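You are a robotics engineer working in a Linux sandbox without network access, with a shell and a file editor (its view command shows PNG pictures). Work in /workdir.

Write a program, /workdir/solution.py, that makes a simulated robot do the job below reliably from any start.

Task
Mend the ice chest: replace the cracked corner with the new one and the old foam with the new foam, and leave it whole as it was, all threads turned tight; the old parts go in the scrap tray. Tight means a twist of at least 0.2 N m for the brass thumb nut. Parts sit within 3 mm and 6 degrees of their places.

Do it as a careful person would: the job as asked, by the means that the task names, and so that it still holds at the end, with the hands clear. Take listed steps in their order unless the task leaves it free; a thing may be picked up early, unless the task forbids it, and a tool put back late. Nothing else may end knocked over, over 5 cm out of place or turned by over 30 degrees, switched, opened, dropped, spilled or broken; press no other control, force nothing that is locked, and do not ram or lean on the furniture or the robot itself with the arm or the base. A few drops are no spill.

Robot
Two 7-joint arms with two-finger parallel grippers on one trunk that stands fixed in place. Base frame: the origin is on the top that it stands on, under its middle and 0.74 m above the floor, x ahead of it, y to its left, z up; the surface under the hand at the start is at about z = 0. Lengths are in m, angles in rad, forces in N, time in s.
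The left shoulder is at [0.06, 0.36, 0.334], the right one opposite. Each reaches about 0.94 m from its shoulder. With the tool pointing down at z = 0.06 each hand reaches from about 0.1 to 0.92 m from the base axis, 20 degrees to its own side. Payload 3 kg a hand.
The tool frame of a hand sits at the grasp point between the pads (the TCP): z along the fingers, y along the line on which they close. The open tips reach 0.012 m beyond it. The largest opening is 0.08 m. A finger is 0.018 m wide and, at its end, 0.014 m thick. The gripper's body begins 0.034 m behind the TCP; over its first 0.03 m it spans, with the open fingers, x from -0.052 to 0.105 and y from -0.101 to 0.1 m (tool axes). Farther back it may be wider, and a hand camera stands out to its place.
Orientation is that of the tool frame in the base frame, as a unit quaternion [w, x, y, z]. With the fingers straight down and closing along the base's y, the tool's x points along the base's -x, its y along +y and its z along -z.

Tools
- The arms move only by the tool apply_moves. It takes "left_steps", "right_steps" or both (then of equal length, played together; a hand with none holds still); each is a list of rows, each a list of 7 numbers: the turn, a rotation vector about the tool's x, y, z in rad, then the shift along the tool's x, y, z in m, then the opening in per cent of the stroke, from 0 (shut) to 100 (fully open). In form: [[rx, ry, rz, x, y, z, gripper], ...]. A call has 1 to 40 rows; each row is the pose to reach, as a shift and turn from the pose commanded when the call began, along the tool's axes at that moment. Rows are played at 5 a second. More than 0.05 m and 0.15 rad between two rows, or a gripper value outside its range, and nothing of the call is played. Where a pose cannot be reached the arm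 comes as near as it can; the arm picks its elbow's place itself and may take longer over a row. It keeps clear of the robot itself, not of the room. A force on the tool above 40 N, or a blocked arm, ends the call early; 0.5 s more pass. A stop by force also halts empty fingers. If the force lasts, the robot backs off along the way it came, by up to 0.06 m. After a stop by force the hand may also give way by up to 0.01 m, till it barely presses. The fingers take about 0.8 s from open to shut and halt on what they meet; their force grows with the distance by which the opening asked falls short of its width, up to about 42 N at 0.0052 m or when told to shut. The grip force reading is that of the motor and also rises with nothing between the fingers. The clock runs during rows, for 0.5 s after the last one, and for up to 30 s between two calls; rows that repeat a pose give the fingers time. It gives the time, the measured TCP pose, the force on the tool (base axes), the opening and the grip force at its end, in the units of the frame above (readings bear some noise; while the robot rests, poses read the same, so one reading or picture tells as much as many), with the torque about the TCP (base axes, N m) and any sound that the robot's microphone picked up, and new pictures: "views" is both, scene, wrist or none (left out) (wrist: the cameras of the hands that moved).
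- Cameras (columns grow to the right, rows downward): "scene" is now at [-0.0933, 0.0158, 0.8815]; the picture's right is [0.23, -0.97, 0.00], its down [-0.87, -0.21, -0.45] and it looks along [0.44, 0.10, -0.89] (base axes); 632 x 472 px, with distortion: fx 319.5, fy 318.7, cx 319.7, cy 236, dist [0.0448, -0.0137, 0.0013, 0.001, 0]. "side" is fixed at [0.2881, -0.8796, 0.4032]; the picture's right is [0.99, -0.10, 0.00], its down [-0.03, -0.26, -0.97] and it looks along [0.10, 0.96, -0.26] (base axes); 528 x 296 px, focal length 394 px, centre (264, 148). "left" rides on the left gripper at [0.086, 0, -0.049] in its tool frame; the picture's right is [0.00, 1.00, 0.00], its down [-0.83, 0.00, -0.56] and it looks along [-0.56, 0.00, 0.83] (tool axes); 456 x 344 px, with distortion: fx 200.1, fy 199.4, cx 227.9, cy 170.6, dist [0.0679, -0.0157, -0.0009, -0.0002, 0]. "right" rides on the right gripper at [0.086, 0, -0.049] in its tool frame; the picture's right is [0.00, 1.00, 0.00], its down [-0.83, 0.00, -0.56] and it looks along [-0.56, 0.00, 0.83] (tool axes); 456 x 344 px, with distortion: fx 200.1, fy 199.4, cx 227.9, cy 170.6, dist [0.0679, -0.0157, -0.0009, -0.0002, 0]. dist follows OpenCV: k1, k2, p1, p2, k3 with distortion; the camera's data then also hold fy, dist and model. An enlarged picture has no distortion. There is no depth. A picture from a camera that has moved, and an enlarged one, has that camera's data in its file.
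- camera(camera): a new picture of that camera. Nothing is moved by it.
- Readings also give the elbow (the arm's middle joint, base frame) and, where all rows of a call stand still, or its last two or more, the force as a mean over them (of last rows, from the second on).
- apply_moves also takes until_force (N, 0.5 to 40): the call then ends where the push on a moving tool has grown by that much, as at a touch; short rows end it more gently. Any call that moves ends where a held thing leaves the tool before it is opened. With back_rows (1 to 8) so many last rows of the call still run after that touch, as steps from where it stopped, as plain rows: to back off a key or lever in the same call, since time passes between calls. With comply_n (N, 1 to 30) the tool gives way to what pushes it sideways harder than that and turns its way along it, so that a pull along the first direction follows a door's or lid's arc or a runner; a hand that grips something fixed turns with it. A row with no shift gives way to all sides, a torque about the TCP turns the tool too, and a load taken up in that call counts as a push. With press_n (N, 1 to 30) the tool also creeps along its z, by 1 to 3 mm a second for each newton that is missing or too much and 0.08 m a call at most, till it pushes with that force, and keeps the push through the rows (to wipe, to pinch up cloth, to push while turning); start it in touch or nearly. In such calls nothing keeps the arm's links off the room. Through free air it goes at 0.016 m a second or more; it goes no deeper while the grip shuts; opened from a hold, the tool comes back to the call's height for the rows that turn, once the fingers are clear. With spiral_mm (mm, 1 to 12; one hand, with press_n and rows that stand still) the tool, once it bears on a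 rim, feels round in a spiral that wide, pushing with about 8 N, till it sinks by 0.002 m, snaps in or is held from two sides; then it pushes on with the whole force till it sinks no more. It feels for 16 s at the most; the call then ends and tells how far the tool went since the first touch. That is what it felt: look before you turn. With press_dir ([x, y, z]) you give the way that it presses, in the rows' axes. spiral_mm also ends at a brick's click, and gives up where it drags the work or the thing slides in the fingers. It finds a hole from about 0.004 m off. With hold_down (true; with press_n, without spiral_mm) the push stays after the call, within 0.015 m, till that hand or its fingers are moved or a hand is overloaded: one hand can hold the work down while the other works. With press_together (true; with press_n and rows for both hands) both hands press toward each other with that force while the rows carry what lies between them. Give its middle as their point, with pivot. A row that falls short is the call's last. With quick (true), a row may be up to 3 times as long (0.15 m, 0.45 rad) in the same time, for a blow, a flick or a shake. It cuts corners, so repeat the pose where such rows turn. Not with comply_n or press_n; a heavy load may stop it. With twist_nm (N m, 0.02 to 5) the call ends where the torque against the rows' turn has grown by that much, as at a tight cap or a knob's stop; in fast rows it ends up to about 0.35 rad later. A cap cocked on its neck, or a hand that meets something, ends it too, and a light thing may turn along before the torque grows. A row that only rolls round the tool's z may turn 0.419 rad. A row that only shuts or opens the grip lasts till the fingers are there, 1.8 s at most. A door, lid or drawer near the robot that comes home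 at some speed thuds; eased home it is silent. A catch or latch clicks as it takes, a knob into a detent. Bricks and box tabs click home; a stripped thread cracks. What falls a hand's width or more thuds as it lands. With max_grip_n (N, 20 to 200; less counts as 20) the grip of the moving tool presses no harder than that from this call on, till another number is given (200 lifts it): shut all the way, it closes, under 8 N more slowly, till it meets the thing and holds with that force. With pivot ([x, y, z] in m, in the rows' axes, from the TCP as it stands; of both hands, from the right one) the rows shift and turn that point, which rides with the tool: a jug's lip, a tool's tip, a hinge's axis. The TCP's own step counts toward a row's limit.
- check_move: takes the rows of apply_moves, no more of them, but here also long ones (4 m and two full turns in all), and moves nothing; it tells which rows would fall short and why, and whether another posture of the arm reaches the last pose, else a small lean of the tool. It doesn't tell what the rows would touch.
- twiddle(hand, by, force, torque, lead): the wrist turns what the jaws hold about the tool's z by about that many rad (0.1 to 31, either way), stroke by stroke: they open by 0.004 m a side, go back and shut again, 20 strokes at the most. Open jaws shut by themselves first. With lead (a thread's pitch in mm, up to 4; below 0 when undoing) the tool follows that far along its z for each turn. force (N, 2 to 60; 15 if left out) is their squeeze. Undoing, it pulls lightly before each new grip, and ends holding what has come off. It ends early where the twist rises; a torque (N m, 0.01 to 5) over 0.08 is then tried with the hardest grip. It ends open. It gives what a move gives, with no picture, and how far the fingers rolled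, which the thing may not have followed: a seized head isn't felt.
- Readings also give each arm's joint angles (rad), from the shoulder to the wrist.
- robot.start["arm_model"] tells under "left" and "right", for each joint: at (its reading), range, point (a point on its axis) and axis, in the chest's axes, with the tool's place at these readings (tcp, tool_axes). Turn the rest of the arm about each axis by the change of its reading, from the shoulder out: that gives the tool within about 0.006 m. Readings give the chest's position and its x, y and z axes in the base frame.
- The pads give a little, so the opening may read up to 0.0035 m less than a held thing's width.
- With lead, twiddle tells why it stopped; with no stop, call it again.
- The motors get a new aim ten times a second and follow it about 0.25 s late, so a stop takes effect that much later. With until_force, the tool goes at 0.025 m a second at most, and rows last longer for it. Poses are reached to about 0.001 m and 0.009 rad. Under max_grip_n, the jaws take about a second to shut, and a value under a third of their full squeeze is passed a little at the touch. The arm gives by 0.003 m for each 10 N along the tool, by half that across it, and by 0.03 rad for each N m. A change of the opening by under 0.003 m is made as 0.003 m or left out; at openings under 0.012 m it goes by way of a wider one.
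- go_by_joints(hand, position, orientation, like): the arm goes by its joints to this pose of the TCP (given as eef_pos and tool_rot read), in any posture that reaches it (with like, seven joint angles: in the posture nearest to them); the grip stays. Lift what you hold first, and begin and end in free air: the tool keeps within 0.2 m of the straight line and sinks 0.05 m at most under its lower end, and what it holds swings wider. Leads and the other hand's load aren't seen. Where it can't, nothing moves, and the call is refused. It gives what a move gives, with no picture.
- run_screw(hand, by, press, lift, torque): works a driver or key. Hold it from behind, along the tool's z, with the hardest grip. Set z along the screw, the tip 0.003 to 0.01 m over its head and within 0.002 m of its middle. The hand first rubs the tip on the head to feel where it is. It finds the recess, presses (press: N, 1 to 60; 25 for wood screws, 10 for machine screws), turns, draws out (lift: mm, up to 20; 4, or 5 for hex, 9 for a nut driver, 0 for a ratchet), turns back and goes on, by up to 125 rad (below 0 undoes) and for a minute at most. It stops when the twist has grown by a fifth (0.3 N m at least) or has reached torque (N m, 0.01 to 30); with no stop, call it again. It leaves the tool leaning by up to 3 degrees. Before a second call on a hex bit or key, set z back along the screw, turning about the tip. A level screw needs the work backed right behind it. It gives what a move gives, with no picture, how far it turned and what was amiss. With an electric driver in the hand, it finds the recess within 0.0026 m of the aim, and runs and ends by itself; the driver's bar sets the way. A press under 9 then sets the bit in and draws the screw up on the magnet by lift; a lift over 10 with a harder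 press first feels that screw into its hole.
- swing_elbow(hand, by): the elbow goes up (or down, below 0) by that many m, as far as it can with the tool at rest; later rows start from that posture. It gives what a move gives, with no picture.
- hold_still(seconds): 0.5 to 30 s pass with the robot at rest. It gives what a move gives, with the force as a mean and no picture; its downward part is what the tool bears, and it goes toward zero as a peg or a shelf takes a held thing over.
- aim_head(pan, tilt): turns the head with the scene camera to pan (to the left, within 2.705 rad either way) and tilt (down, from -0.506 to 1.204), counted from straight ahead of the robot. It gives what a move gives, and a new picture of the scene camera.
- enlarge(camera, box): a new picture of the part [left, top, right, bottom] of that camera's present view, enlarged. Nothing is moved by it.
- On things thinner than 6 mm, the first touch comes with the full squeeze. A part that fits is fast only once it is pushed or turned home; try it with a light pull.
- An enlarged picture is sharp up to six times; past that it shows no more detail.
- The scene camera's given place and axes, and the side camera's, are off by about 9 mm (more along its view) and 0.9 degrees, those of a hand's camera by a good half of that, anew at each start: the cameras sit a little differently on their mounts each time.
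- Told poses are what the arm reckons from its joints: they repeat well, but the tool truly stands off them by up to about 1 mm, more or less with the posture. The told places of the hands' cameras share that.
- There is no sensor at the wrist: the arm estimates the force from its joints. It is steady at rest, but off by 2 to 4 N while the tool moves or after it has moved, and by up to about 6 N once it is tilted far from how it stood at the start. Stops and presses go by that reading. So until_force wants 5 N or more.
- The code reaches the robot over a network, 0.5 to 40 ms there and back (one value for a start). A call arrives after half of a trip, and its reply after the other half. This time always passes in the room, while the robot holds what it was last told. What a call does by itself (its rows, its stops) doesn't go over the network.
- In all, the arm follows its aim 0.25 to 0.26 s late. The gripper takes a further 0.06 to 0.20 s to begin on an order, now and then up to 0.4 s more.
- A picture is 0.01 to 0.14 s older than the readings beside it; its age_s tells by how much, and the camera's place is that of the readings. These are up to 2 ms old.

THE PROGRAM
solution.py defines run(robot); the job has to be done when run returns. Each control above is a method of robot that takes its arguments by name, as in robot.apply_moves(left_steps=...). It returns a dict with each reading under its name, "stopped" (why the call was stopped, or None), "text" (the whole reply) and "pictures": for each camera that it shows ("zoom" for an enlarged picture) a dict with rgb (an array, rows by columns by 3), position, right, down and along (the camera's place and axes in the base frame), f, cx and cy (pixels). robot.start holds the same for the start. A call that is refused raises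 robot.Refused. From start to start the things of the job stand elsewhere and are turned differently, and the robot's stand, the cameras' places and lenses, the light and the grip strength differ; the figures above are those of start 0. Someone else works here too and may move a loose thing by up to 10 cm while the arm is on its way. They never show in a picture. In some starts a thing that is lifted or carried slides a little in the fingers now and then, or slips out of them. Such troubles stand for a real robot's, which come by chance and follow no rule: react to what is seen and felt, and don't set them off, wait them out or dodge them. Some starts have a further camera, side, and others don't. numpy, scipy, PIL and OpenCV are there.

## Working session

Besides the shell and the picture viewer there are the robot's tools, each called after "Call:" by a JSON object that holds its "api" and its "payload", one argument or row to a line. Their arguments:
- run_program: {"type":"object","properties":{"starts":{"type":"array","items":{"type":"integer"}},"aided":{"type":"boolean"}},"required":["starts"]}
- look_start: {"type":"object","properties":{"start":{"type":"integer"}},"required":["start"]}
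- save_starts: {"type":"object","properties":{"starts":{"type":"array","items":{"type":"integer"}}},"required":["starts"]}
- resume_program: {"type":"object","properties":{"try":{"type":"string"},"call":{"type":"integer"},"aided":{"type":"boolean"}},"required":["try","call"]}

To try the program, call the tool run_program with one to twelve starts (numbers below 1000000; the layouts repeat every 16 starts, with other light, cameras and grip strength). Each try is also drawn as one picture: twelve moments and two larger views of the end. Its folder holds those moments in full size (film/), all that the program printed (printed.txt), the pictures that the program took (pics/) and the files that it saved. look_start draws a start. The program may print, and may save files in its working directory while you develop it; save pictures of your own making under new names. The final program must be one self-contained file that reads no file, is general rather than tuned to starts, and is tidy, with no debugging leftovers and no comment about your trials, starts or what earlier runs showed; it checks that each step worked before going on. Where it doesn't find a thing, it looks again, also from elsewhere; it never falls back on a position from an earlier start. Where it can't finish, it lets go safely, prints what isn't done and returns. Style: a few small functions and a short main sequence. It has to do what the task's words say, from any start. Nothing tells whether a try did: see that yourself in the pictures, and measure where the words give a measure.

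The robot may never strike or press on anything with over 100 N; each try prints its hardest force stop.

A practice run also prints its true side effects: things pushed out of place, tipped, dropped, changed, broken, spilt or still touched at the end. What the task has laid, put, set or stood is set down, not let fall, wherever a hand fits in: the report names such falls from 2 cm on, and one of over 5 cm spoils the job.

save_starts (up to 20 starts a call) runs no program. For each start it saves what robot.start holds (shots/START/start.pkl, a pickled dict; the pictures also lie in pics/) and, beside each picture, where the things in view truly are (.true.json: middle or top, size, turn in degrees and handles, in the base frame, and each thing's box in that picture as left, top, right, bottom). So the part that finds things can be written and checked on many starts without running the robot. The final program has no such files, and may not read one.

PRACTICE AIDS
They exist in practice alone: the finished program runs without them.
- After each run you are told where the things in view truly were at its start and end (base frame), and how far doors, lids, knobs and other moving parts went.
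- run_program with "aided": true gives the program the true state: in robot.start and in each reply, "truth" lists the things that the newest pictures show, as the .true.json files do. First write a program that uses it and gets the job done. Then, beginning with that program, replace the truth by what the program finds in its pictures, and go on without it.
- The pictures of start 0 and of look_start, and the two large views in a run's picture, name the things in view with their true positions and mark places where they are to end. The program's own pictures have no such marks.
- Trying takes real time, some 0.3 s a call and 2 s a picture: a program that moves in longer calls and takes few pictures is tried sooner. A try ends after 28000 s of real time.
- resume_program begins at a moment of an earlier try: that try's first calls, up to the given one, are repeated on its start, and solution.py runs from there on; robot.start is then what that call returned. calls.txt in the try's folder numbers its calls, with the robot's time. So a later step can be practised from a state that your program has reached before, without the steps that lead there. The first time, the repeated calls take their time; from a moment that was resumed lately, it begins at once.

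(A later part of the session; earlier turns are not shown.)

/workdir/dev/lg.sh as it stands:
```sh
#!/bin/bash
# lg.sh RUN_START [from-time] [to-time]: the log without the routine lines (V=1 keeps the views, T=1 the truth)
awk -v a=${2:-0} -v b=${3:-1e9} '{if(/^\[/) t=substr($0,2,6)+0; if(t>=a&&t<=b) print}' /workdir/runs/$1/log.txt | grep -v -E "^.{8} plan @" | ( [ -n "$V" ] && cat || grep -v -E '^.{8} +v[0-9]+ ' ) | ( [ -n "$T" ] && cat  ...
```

```bash
cd /workdir && for s in 160 161 162 168 173; do echo == $s; grep -E 'grip_seen|left the tool|sound|find !|lower -> False|move ====' runs/011_start$s/log.txt | sed -E 's/ from .*//; s/stopped in row//; s/; the commanded pose[^[]*/ /; s/grip_seen -> width//; s/move ====/|/; s/ +/ /g; s/^\[ ?([0-9]+)\.[0-9]\]/\1/' | awk '/\|/{printf "\n%s", $0; next}{printf " ;%s", $0}' | cut -c1-260 | grep -E 'GONE|left|sound|find ! *[tn]|False|[ \[]-?([2-9]|[0-9]{2})\.' ; done; V=1 dev/lg.sh 011_start160 460 467 | head -8; V=1 dev/lg.sh 011_start161 590 601 | grep ' v[0-9]' | head -12
```

```text
== 160
55 | thumb nut ;61 find !!!! thumb nut [0.3473 0.1785 0.17 ] ;265 0.0234 slid [-4.2 -3.1 2.2] turn [-0.7 0.3 0. ] 
270 | thumb nut ;466 0.024 GONE  ;466 find !!!! thumb nut [0.4434 0.2163 0.191 ] ;540 find !!!! thumb nut [0.38 0.21 0.1677]
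== 161
517 | cracked corner ;531 0.0488 slid [ 2.1 0.2 -0.1] turn [ 0.1 0.1 -0.2]  ;537 find !!!! cracked corner [ 0.4396 -0.1822 0.0295]
561 | new foam ;575 #130 apply_moves STOP 2 (right hand): the held thing left the tool [0.4192, 0.1682, 0.0876] [1.1, -1.3, -1.8] [] ;575 0.0329 slid [1.4 0.5 0.3] turn [-0.2 -0.8 0.1]  ;580 0.0329 slid [-0.3 0.2 0.2] turn [-0.2 0.5 0.1] 
588 | new corner ;600 #148 apply_moves STOP 5 (right hand): the held thing left the tool [0.2137, -0.2118, 0.1349] [1.1, 0.2, -0.4] [] ;600 0.0192 GONE  ;600 find !!!! new corner [ 0.2137 -0.2118 0.1349]
== 162
466 | clamp bar ;478 0.0151 slid [ 0.7 -0. 1.4] turn [-0. -2. -0.] 
505 | old foam ;521 0.0338 slid [-0.3 -0. 3.3] turn [-0. -1.1 0. ] 
526 | new foam ;536 #129 apply_moves STOP 1 (right hand): the held thing left the tool [0.2126, -0.0978, 0.05] [0.7, 0.2, 0.8] [] ;540 0.0329 slid [ 1.5 -0.1 0.6] turn [ 0.1 -0.5 -0. ] 
== 168
505 | old foam ;517 #114 apply_moves STOP 1 (right hand): the held thing left the tool [0.1509, 0.0473, 0.1659] [0.7, 0.9, 2.3] [] ;524 0.0314 slid [0.2 0.1 0.8] turn [ 0.3 -0.5 -0.1] 
530 | new foam ;545 #131 apply_moves STOP 4 (right hand): the held thing left the tool [0.1485, 0.0438, 0.2152] [0.5, 1.2, -0.1] [] ;545 0.033 slid [-0.1 0.3 4.2] turn [ 0.1 -0.5 -0.1]  ;546 0.033 slid [-0.2 0.1 0.1] turn [-0. 0.5 0. ] 
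== 173
474 | clamp bar ;489 0.0148 slid [ 1.1 -0.3 2.1] turn [ 0. -3.4 0.1] 
515 | old foam ;534 0.0331 slid [-1.4 -0.2 -0.2] turn [-0.3 -6.2 -0. ] 
540 | new foam ;551 #131 apply_moves STOP 1 (right hand): the held thing left the tool [0.1327, -0.1229, 0.0523] [-1.3, -1.3, 2.5] [] ;557 0.0334 GONE  ;557 find !!!! new foam [0.3688 0.0045 0.2121] ;567 #145 apply_moves STOP 1 (right hand): the held thing lef
[ 460.0] #69 twiddle -31 it has come off its thread and is still held -9.425 4 [0.405, 0.1146, 0.1887] [-0.11, 0.19, -0.13] 0.024
[ 460.0] take -> True width 0.024 at (405.0,114.6,188.7) y-86.0 l0.3 
[ 460.0] low_way -> 28 poses, top 0.210 
[ 466.9] v16 NUT cr 0.57 sh 0.57 len 0.074 tint 0.22 (444.6,218.0,178.7) y-96.0 l1.6
[ 466.9] grip_seen -> width 0.024 GONE 
[ 466.9] find !!!! thumb nut [0.4434 0.2163 0.191 ]
[ 466.9] v17 WHOLE cr 0.87 sh 0.87 len 1.167 tint 0.62 (414.1,225.7,0.0) y-95.6 l0.0
[ 466.9] v18 NUT cr 0.00 sh 0.30 len 0.048 tint 0.00 (349.7,187.2,170.0) y-98.6 l0.0
[ 593.4] v37 CORNER cr 0.90 sh 0.90 len 0.317 tint 0.88 (189.1,-245.2,24.2) y98.7 l21.6
[ 593.4] v37 CORNER cr 0.95 sh 0.95 len 0.339 tint 0.87 (189.3,-245.3,24.8) y98.5 l22.7
[ 600.4] v38 CORNER cr 0.00 sh 0.00 len 0.000 tint 0.00 (220.3,-3.2,152.0) y-59.9 l0.0
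[ 600.4] v39 CORNER cr 0.52 sh 0.52 len 0.276 tint 0.41 (211.3,-224.3,24.5) y23.3 l90.0
[ 600.4] v39 CORNER cr 0.54 sh 0.54 len 0.350 tint 0.38 (207.3,-223.4,35.7) y21.0 l94.1
[ 600.4] v39 CORNER cr 0.62 sh 0.62 len 0.314 tint 0.41 (202.1,-226.8,28.2) y21.1 l92.4
[ 600.4] v40 CORNER cr 0.41 sh 0.41 len 0.213 tint 0.70 (237.9,-470.9,24.5) y-1.1 l90.0
[ 600.4] v40 CORNER cr 0.46 sh 0.46 len 0.266 tint 0.66 (237.9,-481.6,11.8) y-7.6 l87.0
[ 600.4] v41 CORNER cr 0.47 sh 0.47 len 0.137 tint 0.70 (390.1,-458.5,39.0) y178.7 l0.0
[ 600.4] v42 CORNER cr 0.64 sh 0.64 len 0.140 tint 0.35 (297.0,-127.8,24.5) y-32.1 l90.0
[ 600.4] v42 CORNER cr 0.71 sh 0.71 len 0.169 tint 0.31 (293.5,-132.7,26.0) y-35.2 l89.0
[ 600.4] v43 CORNER cr 0.40 sh 0.40 len 0.222 tint 0.42 (199.5,-226.8,24.5) y119.9 l90.0
```

```bash
cd /workdir; ls; ls src dev runs | head -100; wc -l src/*.py; cat dev/mk.sh
```

```text
dev
mont.py
pics
runs
shots
solution.py
src
start0
dev:
core.py
debug.py
drops.py
explore8.py
lg.sh
lib.py
mk.sh
ortho.py
pl.py
resume.sh
tools.py

runs:
002_start0
003_start0
004_start0
005_start0
005_start2
007_start100
007_start101
007_start102
007_start103
007_start104
007_start106
007_start108
007_start109
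007_start110
007_start111
007_start112
007_start113
008_start1
008_start10
008_start13
008_start15
008_start4
008_start8
009_start160
009_start161
009_start162
009_start167
010_start160
010_start161
010_start162
010_start167
011_start160
011_start161
011_start162
011_start167
011_start168
011_start173

src:
a_geometry.py
b_shapes.py
c_vision.py
d_hand.py
e_job.py
  178 src/a_geometry.py
   50 src/b_shapes.py
  193 src/c_vision.py
  177 src/d_hand.py
  492 src/e_job.py
 1090 total
#!/bin/bash
# mk.sh [extra dev files]: build solution.py with the debug wrapper;  mk.sh final: the clean file
cd /workdir
cat src/a_* src/b_* src/c_* src/d_* src/e_* > dev/core.py
if [ "$1" = final ]; then cp dev/core.py solution.py; else cat dev/core.py dev/debug.py "$@" > solution.py; fi
python -c "import ast;ast.parse(open('solution.py').read())"
```

```bash
cd /workdir; cat src/a_geometry.py src/b_shapes.py
```

```text
"""Mend the ice chest: nuts and bar off, cracked corner and old foam to the scrap tray, new foam and
new corner in, bar and nuts back on and tight.

Every thing is found by matching its known shape to the edges in a picture. Lengths are in m, angles
in rad, and a pose is a 4 x 4 matrix in the base frame.
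"""
import collections
import itertools

import cv2
import numpy as np
from scipy.optimize import least_squares
from scipy.spatial import ConvexHull
from scipy.spatial.transform import Rotation


class Trouble(Exception):
    """A step cannot be finished."""


# ---------------------------------------------------------------- poses

def shift(x=0.0, y=0.0, z=0.0):
    pose = np.eye(4)
    pose[:3, 3] = x, y, z
    return pose


def turn(x=0.0, y=0.0, z=0.0):
    """The pose that turns by the rotation vector (x, y, z)."""
    pose = np.eye(4)
    pose[:3, :3] = Rotation.from_rotvec([x, y, z]).as_matrix()
    return pose


def turns(count):
    """So many poses, turned evenly round z."""
    return [turn(z=2 * np.pi * k / count) for k in range(count)]


def inv(pose):
    return np.linalg.inv(pose)


def carry(pose, points):
    return np.asarray(points) @ pose[:3, :3].T + pose[:3, 3]


def rotvec(pose):
    return Rotation.from_matrix(pose[:3, :3]).as_rotvec()


def heading(pose):
    """How far a nearly upright pose is turned about the vertical."""
    return np.arctan2(pose[1, 0] - pose[0, 1], pose[0, 0] + pose[1, 1])


def near(a, b, distance, angle=np.pi):
    """Whether two poses differ by no more than this."""
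    return np.linalg.norm(a[:3, 3] - b[:3, 3]) <= distance and np.linalg.norm(rotvec(inv(a) @ b)) <= angle


def lean(pose):
    """How far a pose's z stands off the vertical."""
    return np.arccos(np.clip(pose[2, 2], -1, 1))


def nudged(pose, step, axes):
    """The pose shifted by step[:3] and turned about its origin by step[3:], both along the given axes."""
    place = pose[:3, 3]
    return shift(*(place + axes @ step[:3])) @ turn(*(axes @ step[3:6])) @ shift(*-place) @ pose


DOWN = turn(y=np.pi)  # the tool with its fingers straight down


# ---------------------------------------------------------------- shapes

def block(xs, ys, zs, radius=0.0, bevel=(0.0, 0.0)):
    """Corners of a box with rounded upright edges (one radius or four) and bevels at bottom and top."""
    points = []
    levels = [(zs[0], bevel[0]), (zs[0] + bevel[0], 0), (zs[1] - bevel[1], 0), (zs[1], bevel[1])]
    for k, r in enumerate(np.broadcast_to(radius, 4)):
        side = np.array([(1, 1), (-1, 1), (-1, -1), (1, -1)][k])
        corner = np.array([xs[int(side[0] > 0)], ys[int(side[1] > 0)]])
        for (z, inset), angle in itertools.product(levels, np.linspace(k, k + 1, 6) * np.pi / 2):
            arc = max(r - inset, 0) * np.array([np.cos(angle), np.sin(angle)])
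            points.append([*(corner - side * max(r, inset) + arc), z])
    return np.array(points)


def disc(radius, zs, bevel=(0.0, 0.0)):
    return block((-radius, radius), (-radius, radius), zs, radius, bevel)


def cut(points, low=(-1, -1, -1), high=(1, 1, 1)):
    return np.clip(points, low, high)


def hole(x, z, radius, facing):
    """Edge samples round the mouth of a hole in a face that looks up (1) or down (-1)."""
    angles = np.arange(16) * np.pi / 8
    return [[x + radius * c, radius * s, z, -s, c, 0, 0, 0, facing, 0, 0, facing, radius * np.pi / 8, 1]
            for c, s in zip(np.cos(angles), np.sin(angles))]


def hull_edges(hull, spacing):
    """Samples along the edges of a hull: point, direction, both face normals, length, sharpness."""
    samples = []
    for face, corners in enumerate(hull.simplices):
        for k, other in enumerate(hull.neighbors[face]):
            one, two = hull.equations[face, :3], hull.equations[other, :3]
            if other > face and one @ two < 0.999:
                a, b = hull.points[np.delete(corners, k)]
                length = np.linalg.norm(b - a)
                count = int(np.ceil(length / spacing))
                samples += [[*(a + (b - a) * (i + 0.5) / count), *((b - a) / length), *one, *two,
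                             length / count, one @ two < 0.5] for i in range(count)]
    return samples


class Shape:
    """A solid made of convex pieces, with samples along the edges that a camera may see."""

    def __init__(self, pieces, holes=(), spacing=0.002):
        self.pieces, self.holes = list(pieces), list(holes)
        hulls = [ConvexHull(np.unique(piece.round(7), axis=0)) for piece in pieces]
        self.planes = [np.unique(hull.equations.round(6), axis=0) for hull in hulls]
        self.corners = np.vstack([hull.points[hull.vertices] for hull in hulls])
        self.middle, self.size = (self.corners.min(0) + self.corners.max(0)) / 2, np.ptp(self.corners, axis=0)
        edges = np.array([sample for hull in hulls for sample in hull_edges(hull, spacing)])
        point, one, two = edges[:, :3], 4e-4 * edges[:, 6:9], 4e-4 * edges[:, 9:12]
        seam = (self.gap(point + one + two) > 0) & (
            (self.gap(point + one - two) < 0) | (self.gap(point - one + two) < 0))
        self.edges = np.vstack([edges[~seam], np.reshape(holes, (-1, 14))])

    def gap(self, points):
        """Roughly how far the points lie outside the solid; negative inside."""
        return np.min([(points @ p[:, :3].T + p[:, 3]).max(1) for p in self.planes], axis=0)

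    def meets(self, other, pose, margin):
        """Whether another solid, which has that pose in this one's frame, comes within the margin of it."""
        own = carry(inv(pose), self.edges[:, :3])
        if (abs(other.middle.clip(own.min(0), own.max(0)) - other.middle) > other.size / 2 + margin).any():
            return False
        return min(other.gap(own).min(), self.gap(carry(pose, other.corners)).min()) < margin

    def resting(self, attitude):
        """The pose in which the solid lies in that attitude on the level plane, with its middle over the origin."""
        x, y, _ = carry(attitude, self.middle)
        return shift(-x, -y, -carry(attitude, self.corners)[:, 2].min()) @ attitude

    def hides(self, points, eye):
        """Which of the points this solid hides from the eye."""
        hidden = np.zeros(len(points), bool)
        for p in self.planes:
            outside, rate = points @ p[:, :3].T + p[:, 3] + 2e-4, (eye - points) @ p[:, :3].T
            crossing = -outside / np.where(rate == 0, 1e-12, rate)
            enters, leaves = np.where(rate < 0, crossing, 0).max(1), np.where(rate >= 0, crossing, 1).min(1)
            hidden |= np.maximum(enters, 0) < np.minimum(leaves, 1)
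        return hidden

    def outline(self, pose, view):
        """Points, directions and lengths of the silhouette and the sharp edges that the view shows."""
        eye = carry(inv(pose), view.eye)
        sight = eye - self.edges[:, :3]
        one, two = ((self.edges[:, k:k + 3] * sight).sum(1) > 0 for k in (6, 9))
        edges = self.edges[(one != two) | (one & two & (self.edges[:, 13] > 0))]
        edges = edges[~self.hides(edges[:, :3], eye)]
        edges = edges[view.shows(carry(pose, edges[:, :3]))]
        return edges[:, :3], edges[:, 3:6], edges[:, 12]


def joined(placed):
    """One shape from (shape, pose) pairs."""
    return Shape([carry(pose, piece) for shape, pose in placed for piece in shape.pieces], spacing=0.003)


def corner_wall(zs):
    """The pieces of the rounded L-shaped wall that the pocket and the corner's skirt both have."""
    rims = [[(-0.0205, -0.0105 - r)] + [(0.0105 + r * np.sin(a), -0.0105 - r * np.cos(a))
                                        for a in np.linspace(0, np.pi / 2, 4)] + [(0.0105 + r, 0.0205)]
            for r in (0.010, 0.014)]
    return [np.array([(*xy, z) for rim in rims for xy in rim[k:k + 2] for z in zs]) for k in range(5)]


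# The chest's frame lies on the bench under its middle, with the broken corner at +x, -y.
DECK = 0.152  # height of the upturned bottom of the chest
STUDS = [shift(0.0439, -0.0611, DECK), shift(0.1061, 0.0011, DECK)]
NUT_SEATS = [stud @ shift(z=0.012) for stud in STUDS]
THREAD = 0.006  # how far above its seat a nut leaves the thread
BAR_SEAT = shift(0.075, -0.03, DECK + 0.003) @ turn(z=np.pi / 4)
CORNER_SEAT = shift(0.1105, -0.0655, DECK)
FOAM_SEAT = shift(0.1105, -0.0655, 0.116)

BAND = block((-0.135, 0.135), (-0.09, 0.09), (0.106, DECK), 0.014, (0, 0.0015))
FOOT = block((-0.024, 0.024), (-0.024, 0.024), (DECK, 0.178), 0.013, (0, 0.002))
CHEST = Shape([cut(BAND, high=(1, 1, 0.116)), cut(BAND, (-1, -1, 0.116), (0.09, 1, 1)),
               cut(BAND, (0.09, -0.045, 0.116))]
              + [carry(FOAM_SEAT, piece) for piece in corner_wall((0, 0.01))]
              + [FOOT + (0.1095 * x, 0.064 * y, 0) for x, y in ((1, 1), (-1, 1), (-1, -1))]
              + [carry(stud, piece) for stud in STUDS
                 for piece in (disc(0.008, (0, 0.003)), disc(0.003, (0.003, 0.021), (0, 0.0013)))])
NUT = Shape([disc(0.012, (0, 0.012))], hole(0, 0.012, 0.004, 1) + hole(0, 0, 0.004, -1))
BAR = Shape([block((-0.055, 0.055), (-0.0078, 0.0078), (0, 0.009))],
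            sum((hole(x, z, 0.004, up) for x in (-0.044, 0.044) for z, up in ((0, -1), (0.009, 1))), []))
FOAM = Shape([block((-0.02, 0.02), (-0.02, 0.02), (0, 0.056), 0.009, (0.003, 0.003))])
TONGUE = [(x, y, z) for x, half in ((0.02, 0.016), (0.0615, 0.0125)) for y in (-half, half) for z in (0, 0.003)]
CORNER = Shape([block((-0.0245, 0.0245), (-0.0245, 0.0245), (0, 0.025), (0, 0, 0, 0.014), (0, 0.001)),
                carry(turn(z=0.75 * np.pi), TONGUE)] + corner_wall((-0.026, 0)))
TRAY = Shape([block((-0.097, 0.097), (-0.0595, 0.0595), (0, 0.004), 0.007)]
             + [carry(half, wall) for half in turns(2) for wall in (
                 block((0.097, 0.1), (-0.056, 0.056), (0, 0.03)), block((-0.094, 0.094), (0.0595, 0.0625), (0, 0.03)))])
POST = block((-0.018, 0.018), (-0.018, 0.018), (0.004, 0.058), 0.008, (0, 0.002))
STAND = Shape([block((-0.097, 0.097), (-0.032, 0.032), (0, 0.004)), POST + (0.059, 0, 0), POST - (0.045, 0, 0)])
BENCH = Shape([block((-1, 1), (-1, 1), (-0.5, 0))], spacing=1)
BODY = Shape([block((-0.149, 0.149), (-0.099, 0.094), (0, 0.106))], spacing=1)  # of the chest, with its handles
# The leaflet leans back behind the tray; its frame lies under the tray's middle, along the base's axes.
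LEAFLET = Shape([np.array([(x, y, z) for x, z in ((0.075, 0), (0.27, 0), (0.27, 0.27)) for y in (-0.27, 0.27)])],
                spacing=0.1)
FINGER = Shape([block((-0.009, 0.009), (0, 0.014), (-0.01, 0.012)),
                np.vstack([block((-0.009, 0.009), (0.002, 0.015), (-0.01, -0.009)),
                           block((-0.011, 0.011), (0.012, 0.028), (-0.036, -0.026))])], spacing=0.004)
PALM = Shape([block((-0.055, 0.04), (-0.107, 0.107), (-0.16, -0.03)),
              block((0.04, 0.111), (-0.022, 0.022), (-0.1, -0.027))], spacing=0.015)
WRIST = Shape([block((-0.06, 0.16), (-0.09, 0.09), (-0.3, -0.15), 0.05)], spacing=0.03)  # x toward the shoulder
```

```bash
cd /workdir; cat src/c_vision.py src/d_hand.py
```

```text
# ---------------------------------------------------------------- seeing

# How far off a pose may be, along and about x, y and z: that of a thing on a known level, of one that
# may be leaning on something, and (in the tool's axes) of one between the pads.
FLAT = (0.01, 0.01, 0, 0, 0, 0.1)
ASKEW = (0.01, 0.01, 0.008, 0.25, 0.25, 0.1)
IN_HAND = (0.004, 0.0005, 0.004, 0.01, 0.15, 0.01)


class View:
    """An enlarged picture, the pose of its camera, and the (shape, pose) pairs that block its sight."""

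    def __init__(self, picture, correction=np.eye(4), blockers=()):
        self.rgb, self.f = picture['rgb'], picture['f']
        self.centre = np.array([picture['cx'], picture['cy']])
        self.told, self.blockers = camera_pose(picture), list(blockers)
        self.pose = self.told @ correction
        self.shade = np.log(cv2.GaussianBlur(self.rgb.astype(np.float32), (0, 0), 0.8) + 25)

    @property
    def eye(self):
        return self.pose[:3, 3]

    def pixels(self, points, pose=None):
        local = carry(inv(self.pose if pose is None else pose), points)
        return self.centre + self.f * local[..., :2] / np.maximum(local[..., 2:], 1e-3)

    def grain(self, points):
        """The size of a pixel at the points."""
        return carry(inv(self.pose), points)[..., 2] / self.f

    def shows(self, points):
        pixels = self.pixels(points)
        seen = ((pixels > 3) & (pixels < np.array(self.rgb.shape[1::-1]) - 4)).all(1)
        for shape, pose in self.blockers:
            seen &= ~shape.hides(carry(inv(pose), points), carry(inv(pose), self.eye))
        return seen

    def flatten(self, points, height):
        """Where the lines of sight through the points meet the level plane at that height."""
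        return self.eye + (points - self.eye) * (height - self.eye[2]) / (points[..., 2:] - self.eye[2])

    def plan(self, image, middle, half, cell):
        """The image as a map of the level plane through middle; rows run along y, columns along x."""
        x, y = np.meshgrid(*[np.arange(-half, half + 1) * cell] * 2)
        blur = max(0.3, 0.5 * cell / self.grain(middle))
        return sample(cv2.GaussianBlur(image, (0, 0), blur), self.pixels(middle + np.dstack([x, y, 0 * x])))


def camera_pose(picture):
    pose = shift(*picture['position'])
    pose[:3, :3] = Rotation.from_matrix(np.transpose([picture[k] for k in ('right', 'down', 'along')])).as_matrix()
    return pose


def sample(image, pixels):
    return cv2.remap(image, pixels.astype(np.float32), None, cv2.INTER_LINEAR, borderMode=cv2.BORDER_REPLICATE)


def edge_matches(shape, pose, view, reach):
    """For each visible edge sample: its point, its normal in the picture, the pixel of the likeliest
    edge within reach, how clear that edge is (0 to 1), and the sample's length."""
    points, directions, lengths = shape.outline(pose, view)
    if len(points) < 8:
        return np.zeros((1, 3)), np.zeros((1, 2)), np.zeros((1, 2)), np.zeros(1), np.ones(1)
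    placed = carry(pose, points)
    pixels = view.pixels(placed)
    along = view.pixels(carry(pose, points + 1e-4 * directions)) - pixels
    along /= np.linalg.norm(along, axis=1, keepdims=True) + 1e-9
    normals = along[:, ::-1] * (1, -1)
    span = np.clip(reach / view.grain(placed), 2, 40)
    steps = np.arange(-np.ceil(span.max()) - 2, np.ceil(span.max()) + 2.1, 0.5)
    lines = pixels[:, None] + steps[:, None] * normals[:, None]
    profile = np.mean([sample(view.shade, lines + k * along[:, None]) for k in (-2, 0, 2)], axis=0)
    steps, slope = steps[2:-2], np.linalg.norm(profile[:, 4:] - profile[:, :-4], axis=2)
    peak = (slope >= np.roll(slope, 1, 1)) & (slope >= np.roll(slope, -1, 1)) & (abs(steps) <= span[:, None])
    merit = peak * np.sqrt(slope) * np.exp(-(steps / span[:, None]) ** 2)
    rows, best = np.arange(len(points)), merit.argmax(1).clip(1, len(steps) - 2)
    before, top, after = (slope[rows, best + k] for k in (-1, 0, 1))
    offset = steps[best] + 0.25 * np.clip((after - before) / (2 * top - before - after + 1e-9), -1, 1)
    clarity = np.clip((top - 0.02) / 0.06, 0, 1) * (merit.max(1) > 0)
    return points, normals, pixels + offset[:, None] * normals, clarity, lengths


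def support(shape, pose, view):
    """The share and the length of the shape's visible outline that lies on an edge in the picture."""
    near = max(0.0008, 1.5 * view.grain(pose[:3, 3]))
    points, _, found, clarity, lengths = edge_matches(shape, pose, view, 2 * near)
    placed = carry(pose, points)
    miss = np.linalg.norm(view.pixels(placed) - found, axis=1) * view.grain(placed)
    length = lengths @ (clarity * np.exp(-(miss / near) ** 2))
    return length / lengths.sum(), length


def fit(shape, pose, views, slack, reach=0.004, axes=np.eye(3), mount=np.zeros(6)):
    """Moves the pose till the shape's edges lie on those of the views. slack tells how far it may be off,
    along and about the axes, and mount the same for the camera, whose pose is corrected in the views."""
    spread = np.concatenate([slack, mount])
    free, first, x = spread > 0, [view.pose for view in views], np.zeros(np.count_nonzero(spread))

    def poses(values):
        step = np.zeros(12)
        step[free] = values * spread[free]
        return nudged(pose, step[:6], axes), [start @ shift(*step[6:9]) @ turn(*step[9:]) for start in first]

    def misses(values):
        moved, cameras = poses(values)
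        return np.concatenate([((view.pixels(carry(moved, points), camera) - found) * normals).sum(1) * scale
                               for view, camera, (points, normals, found, scale) in zip(views, cameras, matches)]
                              + [values])

    def loss(squares):
        tame = 1 / (1 + squares)
        terms = weights * np.array([np.log1p(squares), tame, -tame ** 2])
        terms[:, -len(x):] = squares[-len(x):], np.ones(len(x)), np.zeros(len(x))
        return terms

    for span in np.geomspace(reach, 0.001, 5):
        moved, matches, weights = poses(x)[0], [], []
        for view in views:
            points, normals, found, clarity, lengths = edge_matches(shape, moved, view, span)
            grain = view.grain(carry(moved, points))
            matches.append((points, normals, found, grain / np.maximum(span / 3, 0.7 * grain)))
            weights.append(clarity * lengths / 0.004)
        weights = np.concatenate(weights + [np.ones(len(x))])
        x = least_squares(misses, x, loss=loss, max_nfev=12).x
        for view, camera in zip(views, poses(x)[1]):
            view.pose = camera
    return poses(x)[0]


def likeness(shade, colour):
    """How like the colour each pixel is, from 0 to 1; hue counts for more than brightness."""
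    miss = shade - np.log(np.array(colour, np.float32) + 25)
    brighter = miss.mean(-1)
    return np.exp(-((miss - brighter[..., None]) ** 2).sum(-1) / 0.14 ** 2 - (brighter / 0.6) ** 2)


def credit(shape, pose, view, colour):
    """From 0 to 1, how surely the view shows the shape there: by its edges, if enough of them are in sight
    and the colour just inside them is right."""
    share, length = support(shape, pose, view)
    if length == 0:
        return 0.0
    points = carry(pose, 0.85 * shape.outline(pose, view)[0] + 0.15 * shape.middle)
    tint = likeness(sample(view.shade, view.pixels(points)[None]), colour).mean()
    return share * min(1, tint / 0.12) * min(1, length / min(1.5 * shape.size.max(), 0.15))


def blobs(view, colour, width):
    """Points on the lines of sight to patches of that colour and width (in pixels), the clearest first."""
    scale = min(1, 16 / width)
    like = cv2.resize(likeness(view.shade, colour), None, fx=scale, fy=scale, interpolation=cv2.INTER_AREA)
    merit = cv2.GaussianBlur(like, (0, 0), width * scale / 4) - cv2.GaussianBlur(like, (0, 0), width * scale * 0.8)
    rows, columns = np.nonzero((merit == cv2.dilate(merit, np.ones((15, 15)))) & (merit > 0.06))
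    rays = ((np.column_stack([columns, rows]) + 0.5) / scale - view.centre) / view.f
    return carry(view.pose, np.column_stack([rays, np.ones(len(rays))]))[np.argsort(-merit[rows, columns])]


def edge_map(view, middle, half, cell):
    """A map of the edges round middle, as the cosine and sine of twice their direction."""
    image = view.plan(view.shade, middle, half, cell)
    dx, dy = (cv2.Sobel(image, cv2.CV_32F, *order, scale=0.25) for order in ((1, 0), (0, 1)))
    power = (dx * dx + dy * dy).sum(2, keepdims=True) + 0.1 ** 2
    return cv2.GaussianBlur(np.dstack([(dy * dy - dx * dx).sum(2), -2 * (dx * dy).sum(2)]) / power, (0, 0), 1)


def search(shape, rests, view, place, radius):
    """Likely poses, the best first, for the shape within radius of place and lying in one of the poses rests."""
    size = shape.size.max()
    cell, guesses = max(size / 70, radius / 80), []
    wide, far = int(1.1 * size / cell), int(radius / cell) + 1
    height = np.mean([np.quantile(carry(rest, shape.corners)[:, 2], 0.7) for rest in rests])
    middle = np.array([place[0], place[1], height])
    edges = edge_map(view, middle, wide + far, cell)
    for rest in rests:
        pose = shift(place[0], place[1]) @ rest
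        points, directions, lengths = shape.outline(pose, view)
        if len(points) < 8:
            continue
        flat = view.flatten(carry(pose, points), height)
        along = view.flatten(carry(pose, points + 1e-4 * directions), height) - flat
        angle = 2 * np.arctan2(along[:, 1], along[:, 0])
        column, row = np.clip(np.rint((flat - middle)[:, :2] / cell), -wide, wide).astype(int).T + wide
        pattern = np.zeros((2 * wide + 1, 2 * wide + 1, 2), np.float32)
        np.add.at(pattern, (row, column), lengths[:, None] * np.column_stack([np.cos(angle), np.sin(angle)]))
        _, score, _, spot = cv2.minMaxLoc(cv2.matchTemplate(edges, pattern, cv2.TM_CCORR))
        guesses.append((score / np.sqrt(lengths.sum()), shift(*(np.array(spot) - far) * cell) @ pose))
    guesses.sort(key=lambda guess: -guess[0])
    poses = [fit(shape, guess, [view], FLAT, 3 * cell) for _, guess in guesses[:6]]
    return sorted(poses, key=lambda pose: -np.prod(support(shape, pose, view)))


# ---------------------------------------------------------------- the robot

TRAVEL = 0.25  # height of the TCP at which the hand passes over everything
TOUCH = 12  # force that ends a move toward something, in N


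def around(place, half):
    """The corners of a cube round a place."""
    return np.asarray(place) + half * np.array(list(itertools.product((-1, 1), repeat=3)))


def enlarged(robot, camera, lens, pose, points):
    """A picture from the camera at that pose, enlarged to the box round the points."""
    local = carry(inv(pose), points)
    rays = local[:, :2] / np.maximum(local[:, 2:], 0.02)
    bulge = 1 + lens.get('dist', [0])[0] * np.minimum((rays ** 2).sum(1, keepdims=True), 1.5)
    pixels = (lens['cx'], lens['cy']) + lens['f'] * rays * bulge
    size = np.array(lens['rgb'].shape[1::-1])
    low = np.clip(pixels.min(0), 0, size - 40)
    box = [int(edge) for edge in (*low, *np.clip(pixels.max(0), low + 40, size))]
    return robot.enlarge(camera=camera, box=box)['pictures']['zoom']


def high(pose):
    """The pose, raised to the height for travelling."""
    return shift(z=max(TRAVEL - pose[2, 3], 0)) @ pose


def standoff(pose):
    """The pose from which the hand looks at what it will grip, or has gripped, at that pose."""
    return shift(z=0.04) @ pose @ shift(z=-0.03)


class Head:
    """The scene camera, aimed at the bench."""

    def __init__(self, robot):
        self.robot, self.correction = robot, np.eye(4)
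        self.lens = robot.aim_head(pan=0.05, tilt=1.17)['pictures']['scene']

    def look(self, points, blockers):
        picture = enlarged(self.robot, 'scene', self.lens, camera_pose(self.lens) @ self.correction, points)
        return View(picture, self.correction, blockers)


class Hand:
    """One arm with its gripper and its camera."""

    def __init__(self, robot, side):
        self.robot, self.side, self.sign = robot, side, 1 if side == 'left' else -1
        self.read(robot.start)
        self.shoulder = np.array(robot.start['arm_model'][side]['point'][0][:2])
        self.opening = min(self.width, 0.08)
        self.lens = robot.start['pictures'][side]
        self.mount = inv(self.pose) @ camera_pose(self.lens)
        self.correction, self.calibrated = np.eye(4), False
        self.load = []  # the shape of what it holds, with its pose in the tool frame

    def read(self, reply):
        """Takes in the readings of a reply, and gives the reason for its stop, if any."""
        w, x, y, z = reply[self.side + '_tool_rot']
        self.pose = shift(*reply[self.side + '_eef_pos']) @ turn(*Rotation.from_quat([x, y, z, w]).as_rotvec())
        self.width = reply[self.side + '_grip_width']
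        self.roll = self.sign * (reply[self.side + '_joint angles'][6] + np.pi / 4)
        return reply.get('stopped') or ''

    def polar(self, pose):
        """A tool pose as distance and bearing from the shoulder, height, and the wrist's roll off its middle."""
        x, y = pose[:2, 3] - self.shoulder
        roll, least = heading(pose @ DOWN) - np.arctan2(y, x) + self.sign * np.pi / 4, self.roll / 7 - np.pi
        return np.array([np.hypot(x, y), np.arctan2(y, x), pose[2, 3], (roll - least) % (2 * np.pi) + least])

    def upright(self, reach, bearing, height, roll):
        """The tool pose, fingers down, that has these polar values."""
        x, y = self.shoulder + reach * np.array([np.cos(bearing), np.sin(bearing)])
        return shift(x, y, height) @ turn(z=bearing + roll - self.sign * np.pi / 4) @ DOWN

    def over(self, place, height, roll):
        """The upright tool pose over a place, or as near to it as the arm comes with ease."""
        reach, bearing, _, _ = self.polar(shift(*place) @ DOWN)
        return self.upright(np.clip(reach, 0.34, 0.72), bearing, height, roll)

    def strain(self, pose):
        """How awkward a tool pose is for this arm; infinite if it is plainly out of reach."""
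        tilt, roll, wrist = lean(pose @ DOWN), self.polar(pose)[3], self.polar(pose @ shift(z=-0.21))[0]
        return 2 * tilt + (roll / 2.6) ** 4 if tilt < 1.1 and abs(roll) < 2.7 and 0.27 < wrist < 0.8 else np.inf

    def path(self, goals, step, angle):
        """Poses from the present one through the goals, round the shoulder and within the wrist's range."""
        poses = [self.pose]
        for goal in goals:
            a, b = self.polar(poses[-1]), self.polar(goal)
            lean_a, lean_b = (rotvec(inv(self.upright(*p)) @ pose) for p, pose in ((a, poses[-1]), (b, goal)))
            span = np.linalg.norm((b - a)[:3] * (1, max(a[0], b[0]), 1))
            swing = abs(b[1] + b[3] - a[1] - a[3]) + np.linalg.norm(lean_b - lean_a)
            count = int(max(span / step, swing / angle)) + 1
            poses += [self.upright(*(a + (b - a) * s)) @ turn(*(lean_a + (lean_b - lean_a) * s))
                      for s in np.arange(1, count + 1) / count]
        return poses[1:]

    def rows(self, poses):
        """The poses as rows from the present one, with turns that run on past half a circle."""
        rows = [[0.0] * 7]
        for pose in poses:
            step = inv(self.pose) @ pose
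            short = rotvec(step)
            long = short * (1 - 2 * np.pi / max(np.linalg.norm(short), 1e-6))
            swing = min(short, long, key=lambda vector: np.linalg.norm(vector - rows[-1][:3]))
            rows.append([*swing.tolist(), *step[:3, 3].tolist(), self.opening / 0.0008])
        return {self.side + '_steps': rows[1:]}

    def reaches(self, *goals):
        try:
            return 'fall short' not in self.robot.check_move(**self.rows(self.path(goals, 0.2, 0.6)))['text']
        except self.robot.Refused:
            return False

    def go(self, *goals, step=0.04, **limits):
        """Moves through the goals, and tells whether it got to the last one without a stop."""
        poses = self.path(goals, step, 0.11) + [goals[-1]]
        for batch in (poses[first:first + 20] for first in range(0, len(poses), 20)):
            stop = self.read(self.robot.apply_moves(**self.rows(batch), **limits))
            if stop or not near(self.pose, batch[-1], 0.006, 0.035):
                return False
        return True

    def travel(self, goal):
        """Goes up, across and down to the goal, or straight to one that is near by."""
        if near(self.pose, goal, 0.06, 0.2):
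            return self.go(goal)
        return self.go(high(self.pose), high(goal), goal)

    def swing(self, bearing):
        """Takes the arm high and round its shoulder to that bearing, with the elbow upright."""
        self.go(high(self.pose))
        now = self.polar(self.pose)[1]
        for angle in np.linspace(now, bearing, int(abs(bearing - now) / 1.2) + 2):
            pose = self.upright(0.52 if abs(angle) > 2 else 0.4, angle, 0.45, 0)
            self.read(self.robot.go_by_joints(
                hand=self.side, position=pose[:3, 3].tolist(),
                orientation=np.roll(Rotation.from_matrix(pose[:3, :3]).as_quat(), 1).tolist(),
                like=[float(-self.sign * angle), -0.3, 0, 2.2, 0, 1.2, -0.8]))

    @property
    def stowed(self):
        return abs(self.polar(self.pose)[1]) > 2.2

    def jaws(self, opening):
        self.opening = opening
        self.read(self.robot.apply_moves(**self.rows([self.pose])))

    def twiddle(self, **how):
        return self.read(self.robot.twiddle(hand=self.side, **how))

    def let_go(self, opening):
        """Opens the fingers and draws back to where the camera sees what they held."""
        self.jaws(opening)
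        self.load = []
        self.go(self.pose @ shift(z=-0.03), standoff(self.pose))

    def fingers(self, opening):
        return [(FINGER, half @ shift(y=opening / 2)) for half in turns(2)] + self.load

    def clears(self, pose, opening, solids, margin=0.0):
        """Whether the hand at that pose, with its load, keeps that far from the (shape, pose) pairs."""
        x, y, _ = carry(inv(pose), [*self.shoulder, pose[2, 3]])
        limbs = self.fingers(opening) + [(PALM, np.eye(4)), (WRIST, turn(z=np.arctan2(y, x)))]
        return not any(limb.meets(shape, inv(pose @ offset) @ where, margin)
                       for shape, where in solids for limb, offset in limbs)

    def look(self, points, blockers):
        picture = enlarged(self.robot, self.side, self.lens, self.pose @ self.mount, points)
        self.pose = camera_pose(picture) @ inv(self.mount)
        own = [(shape, self.pose @ offset) for shape, offset in self.fingers(self.width)]
        return View(picture, self.correction, blockers + own)
```

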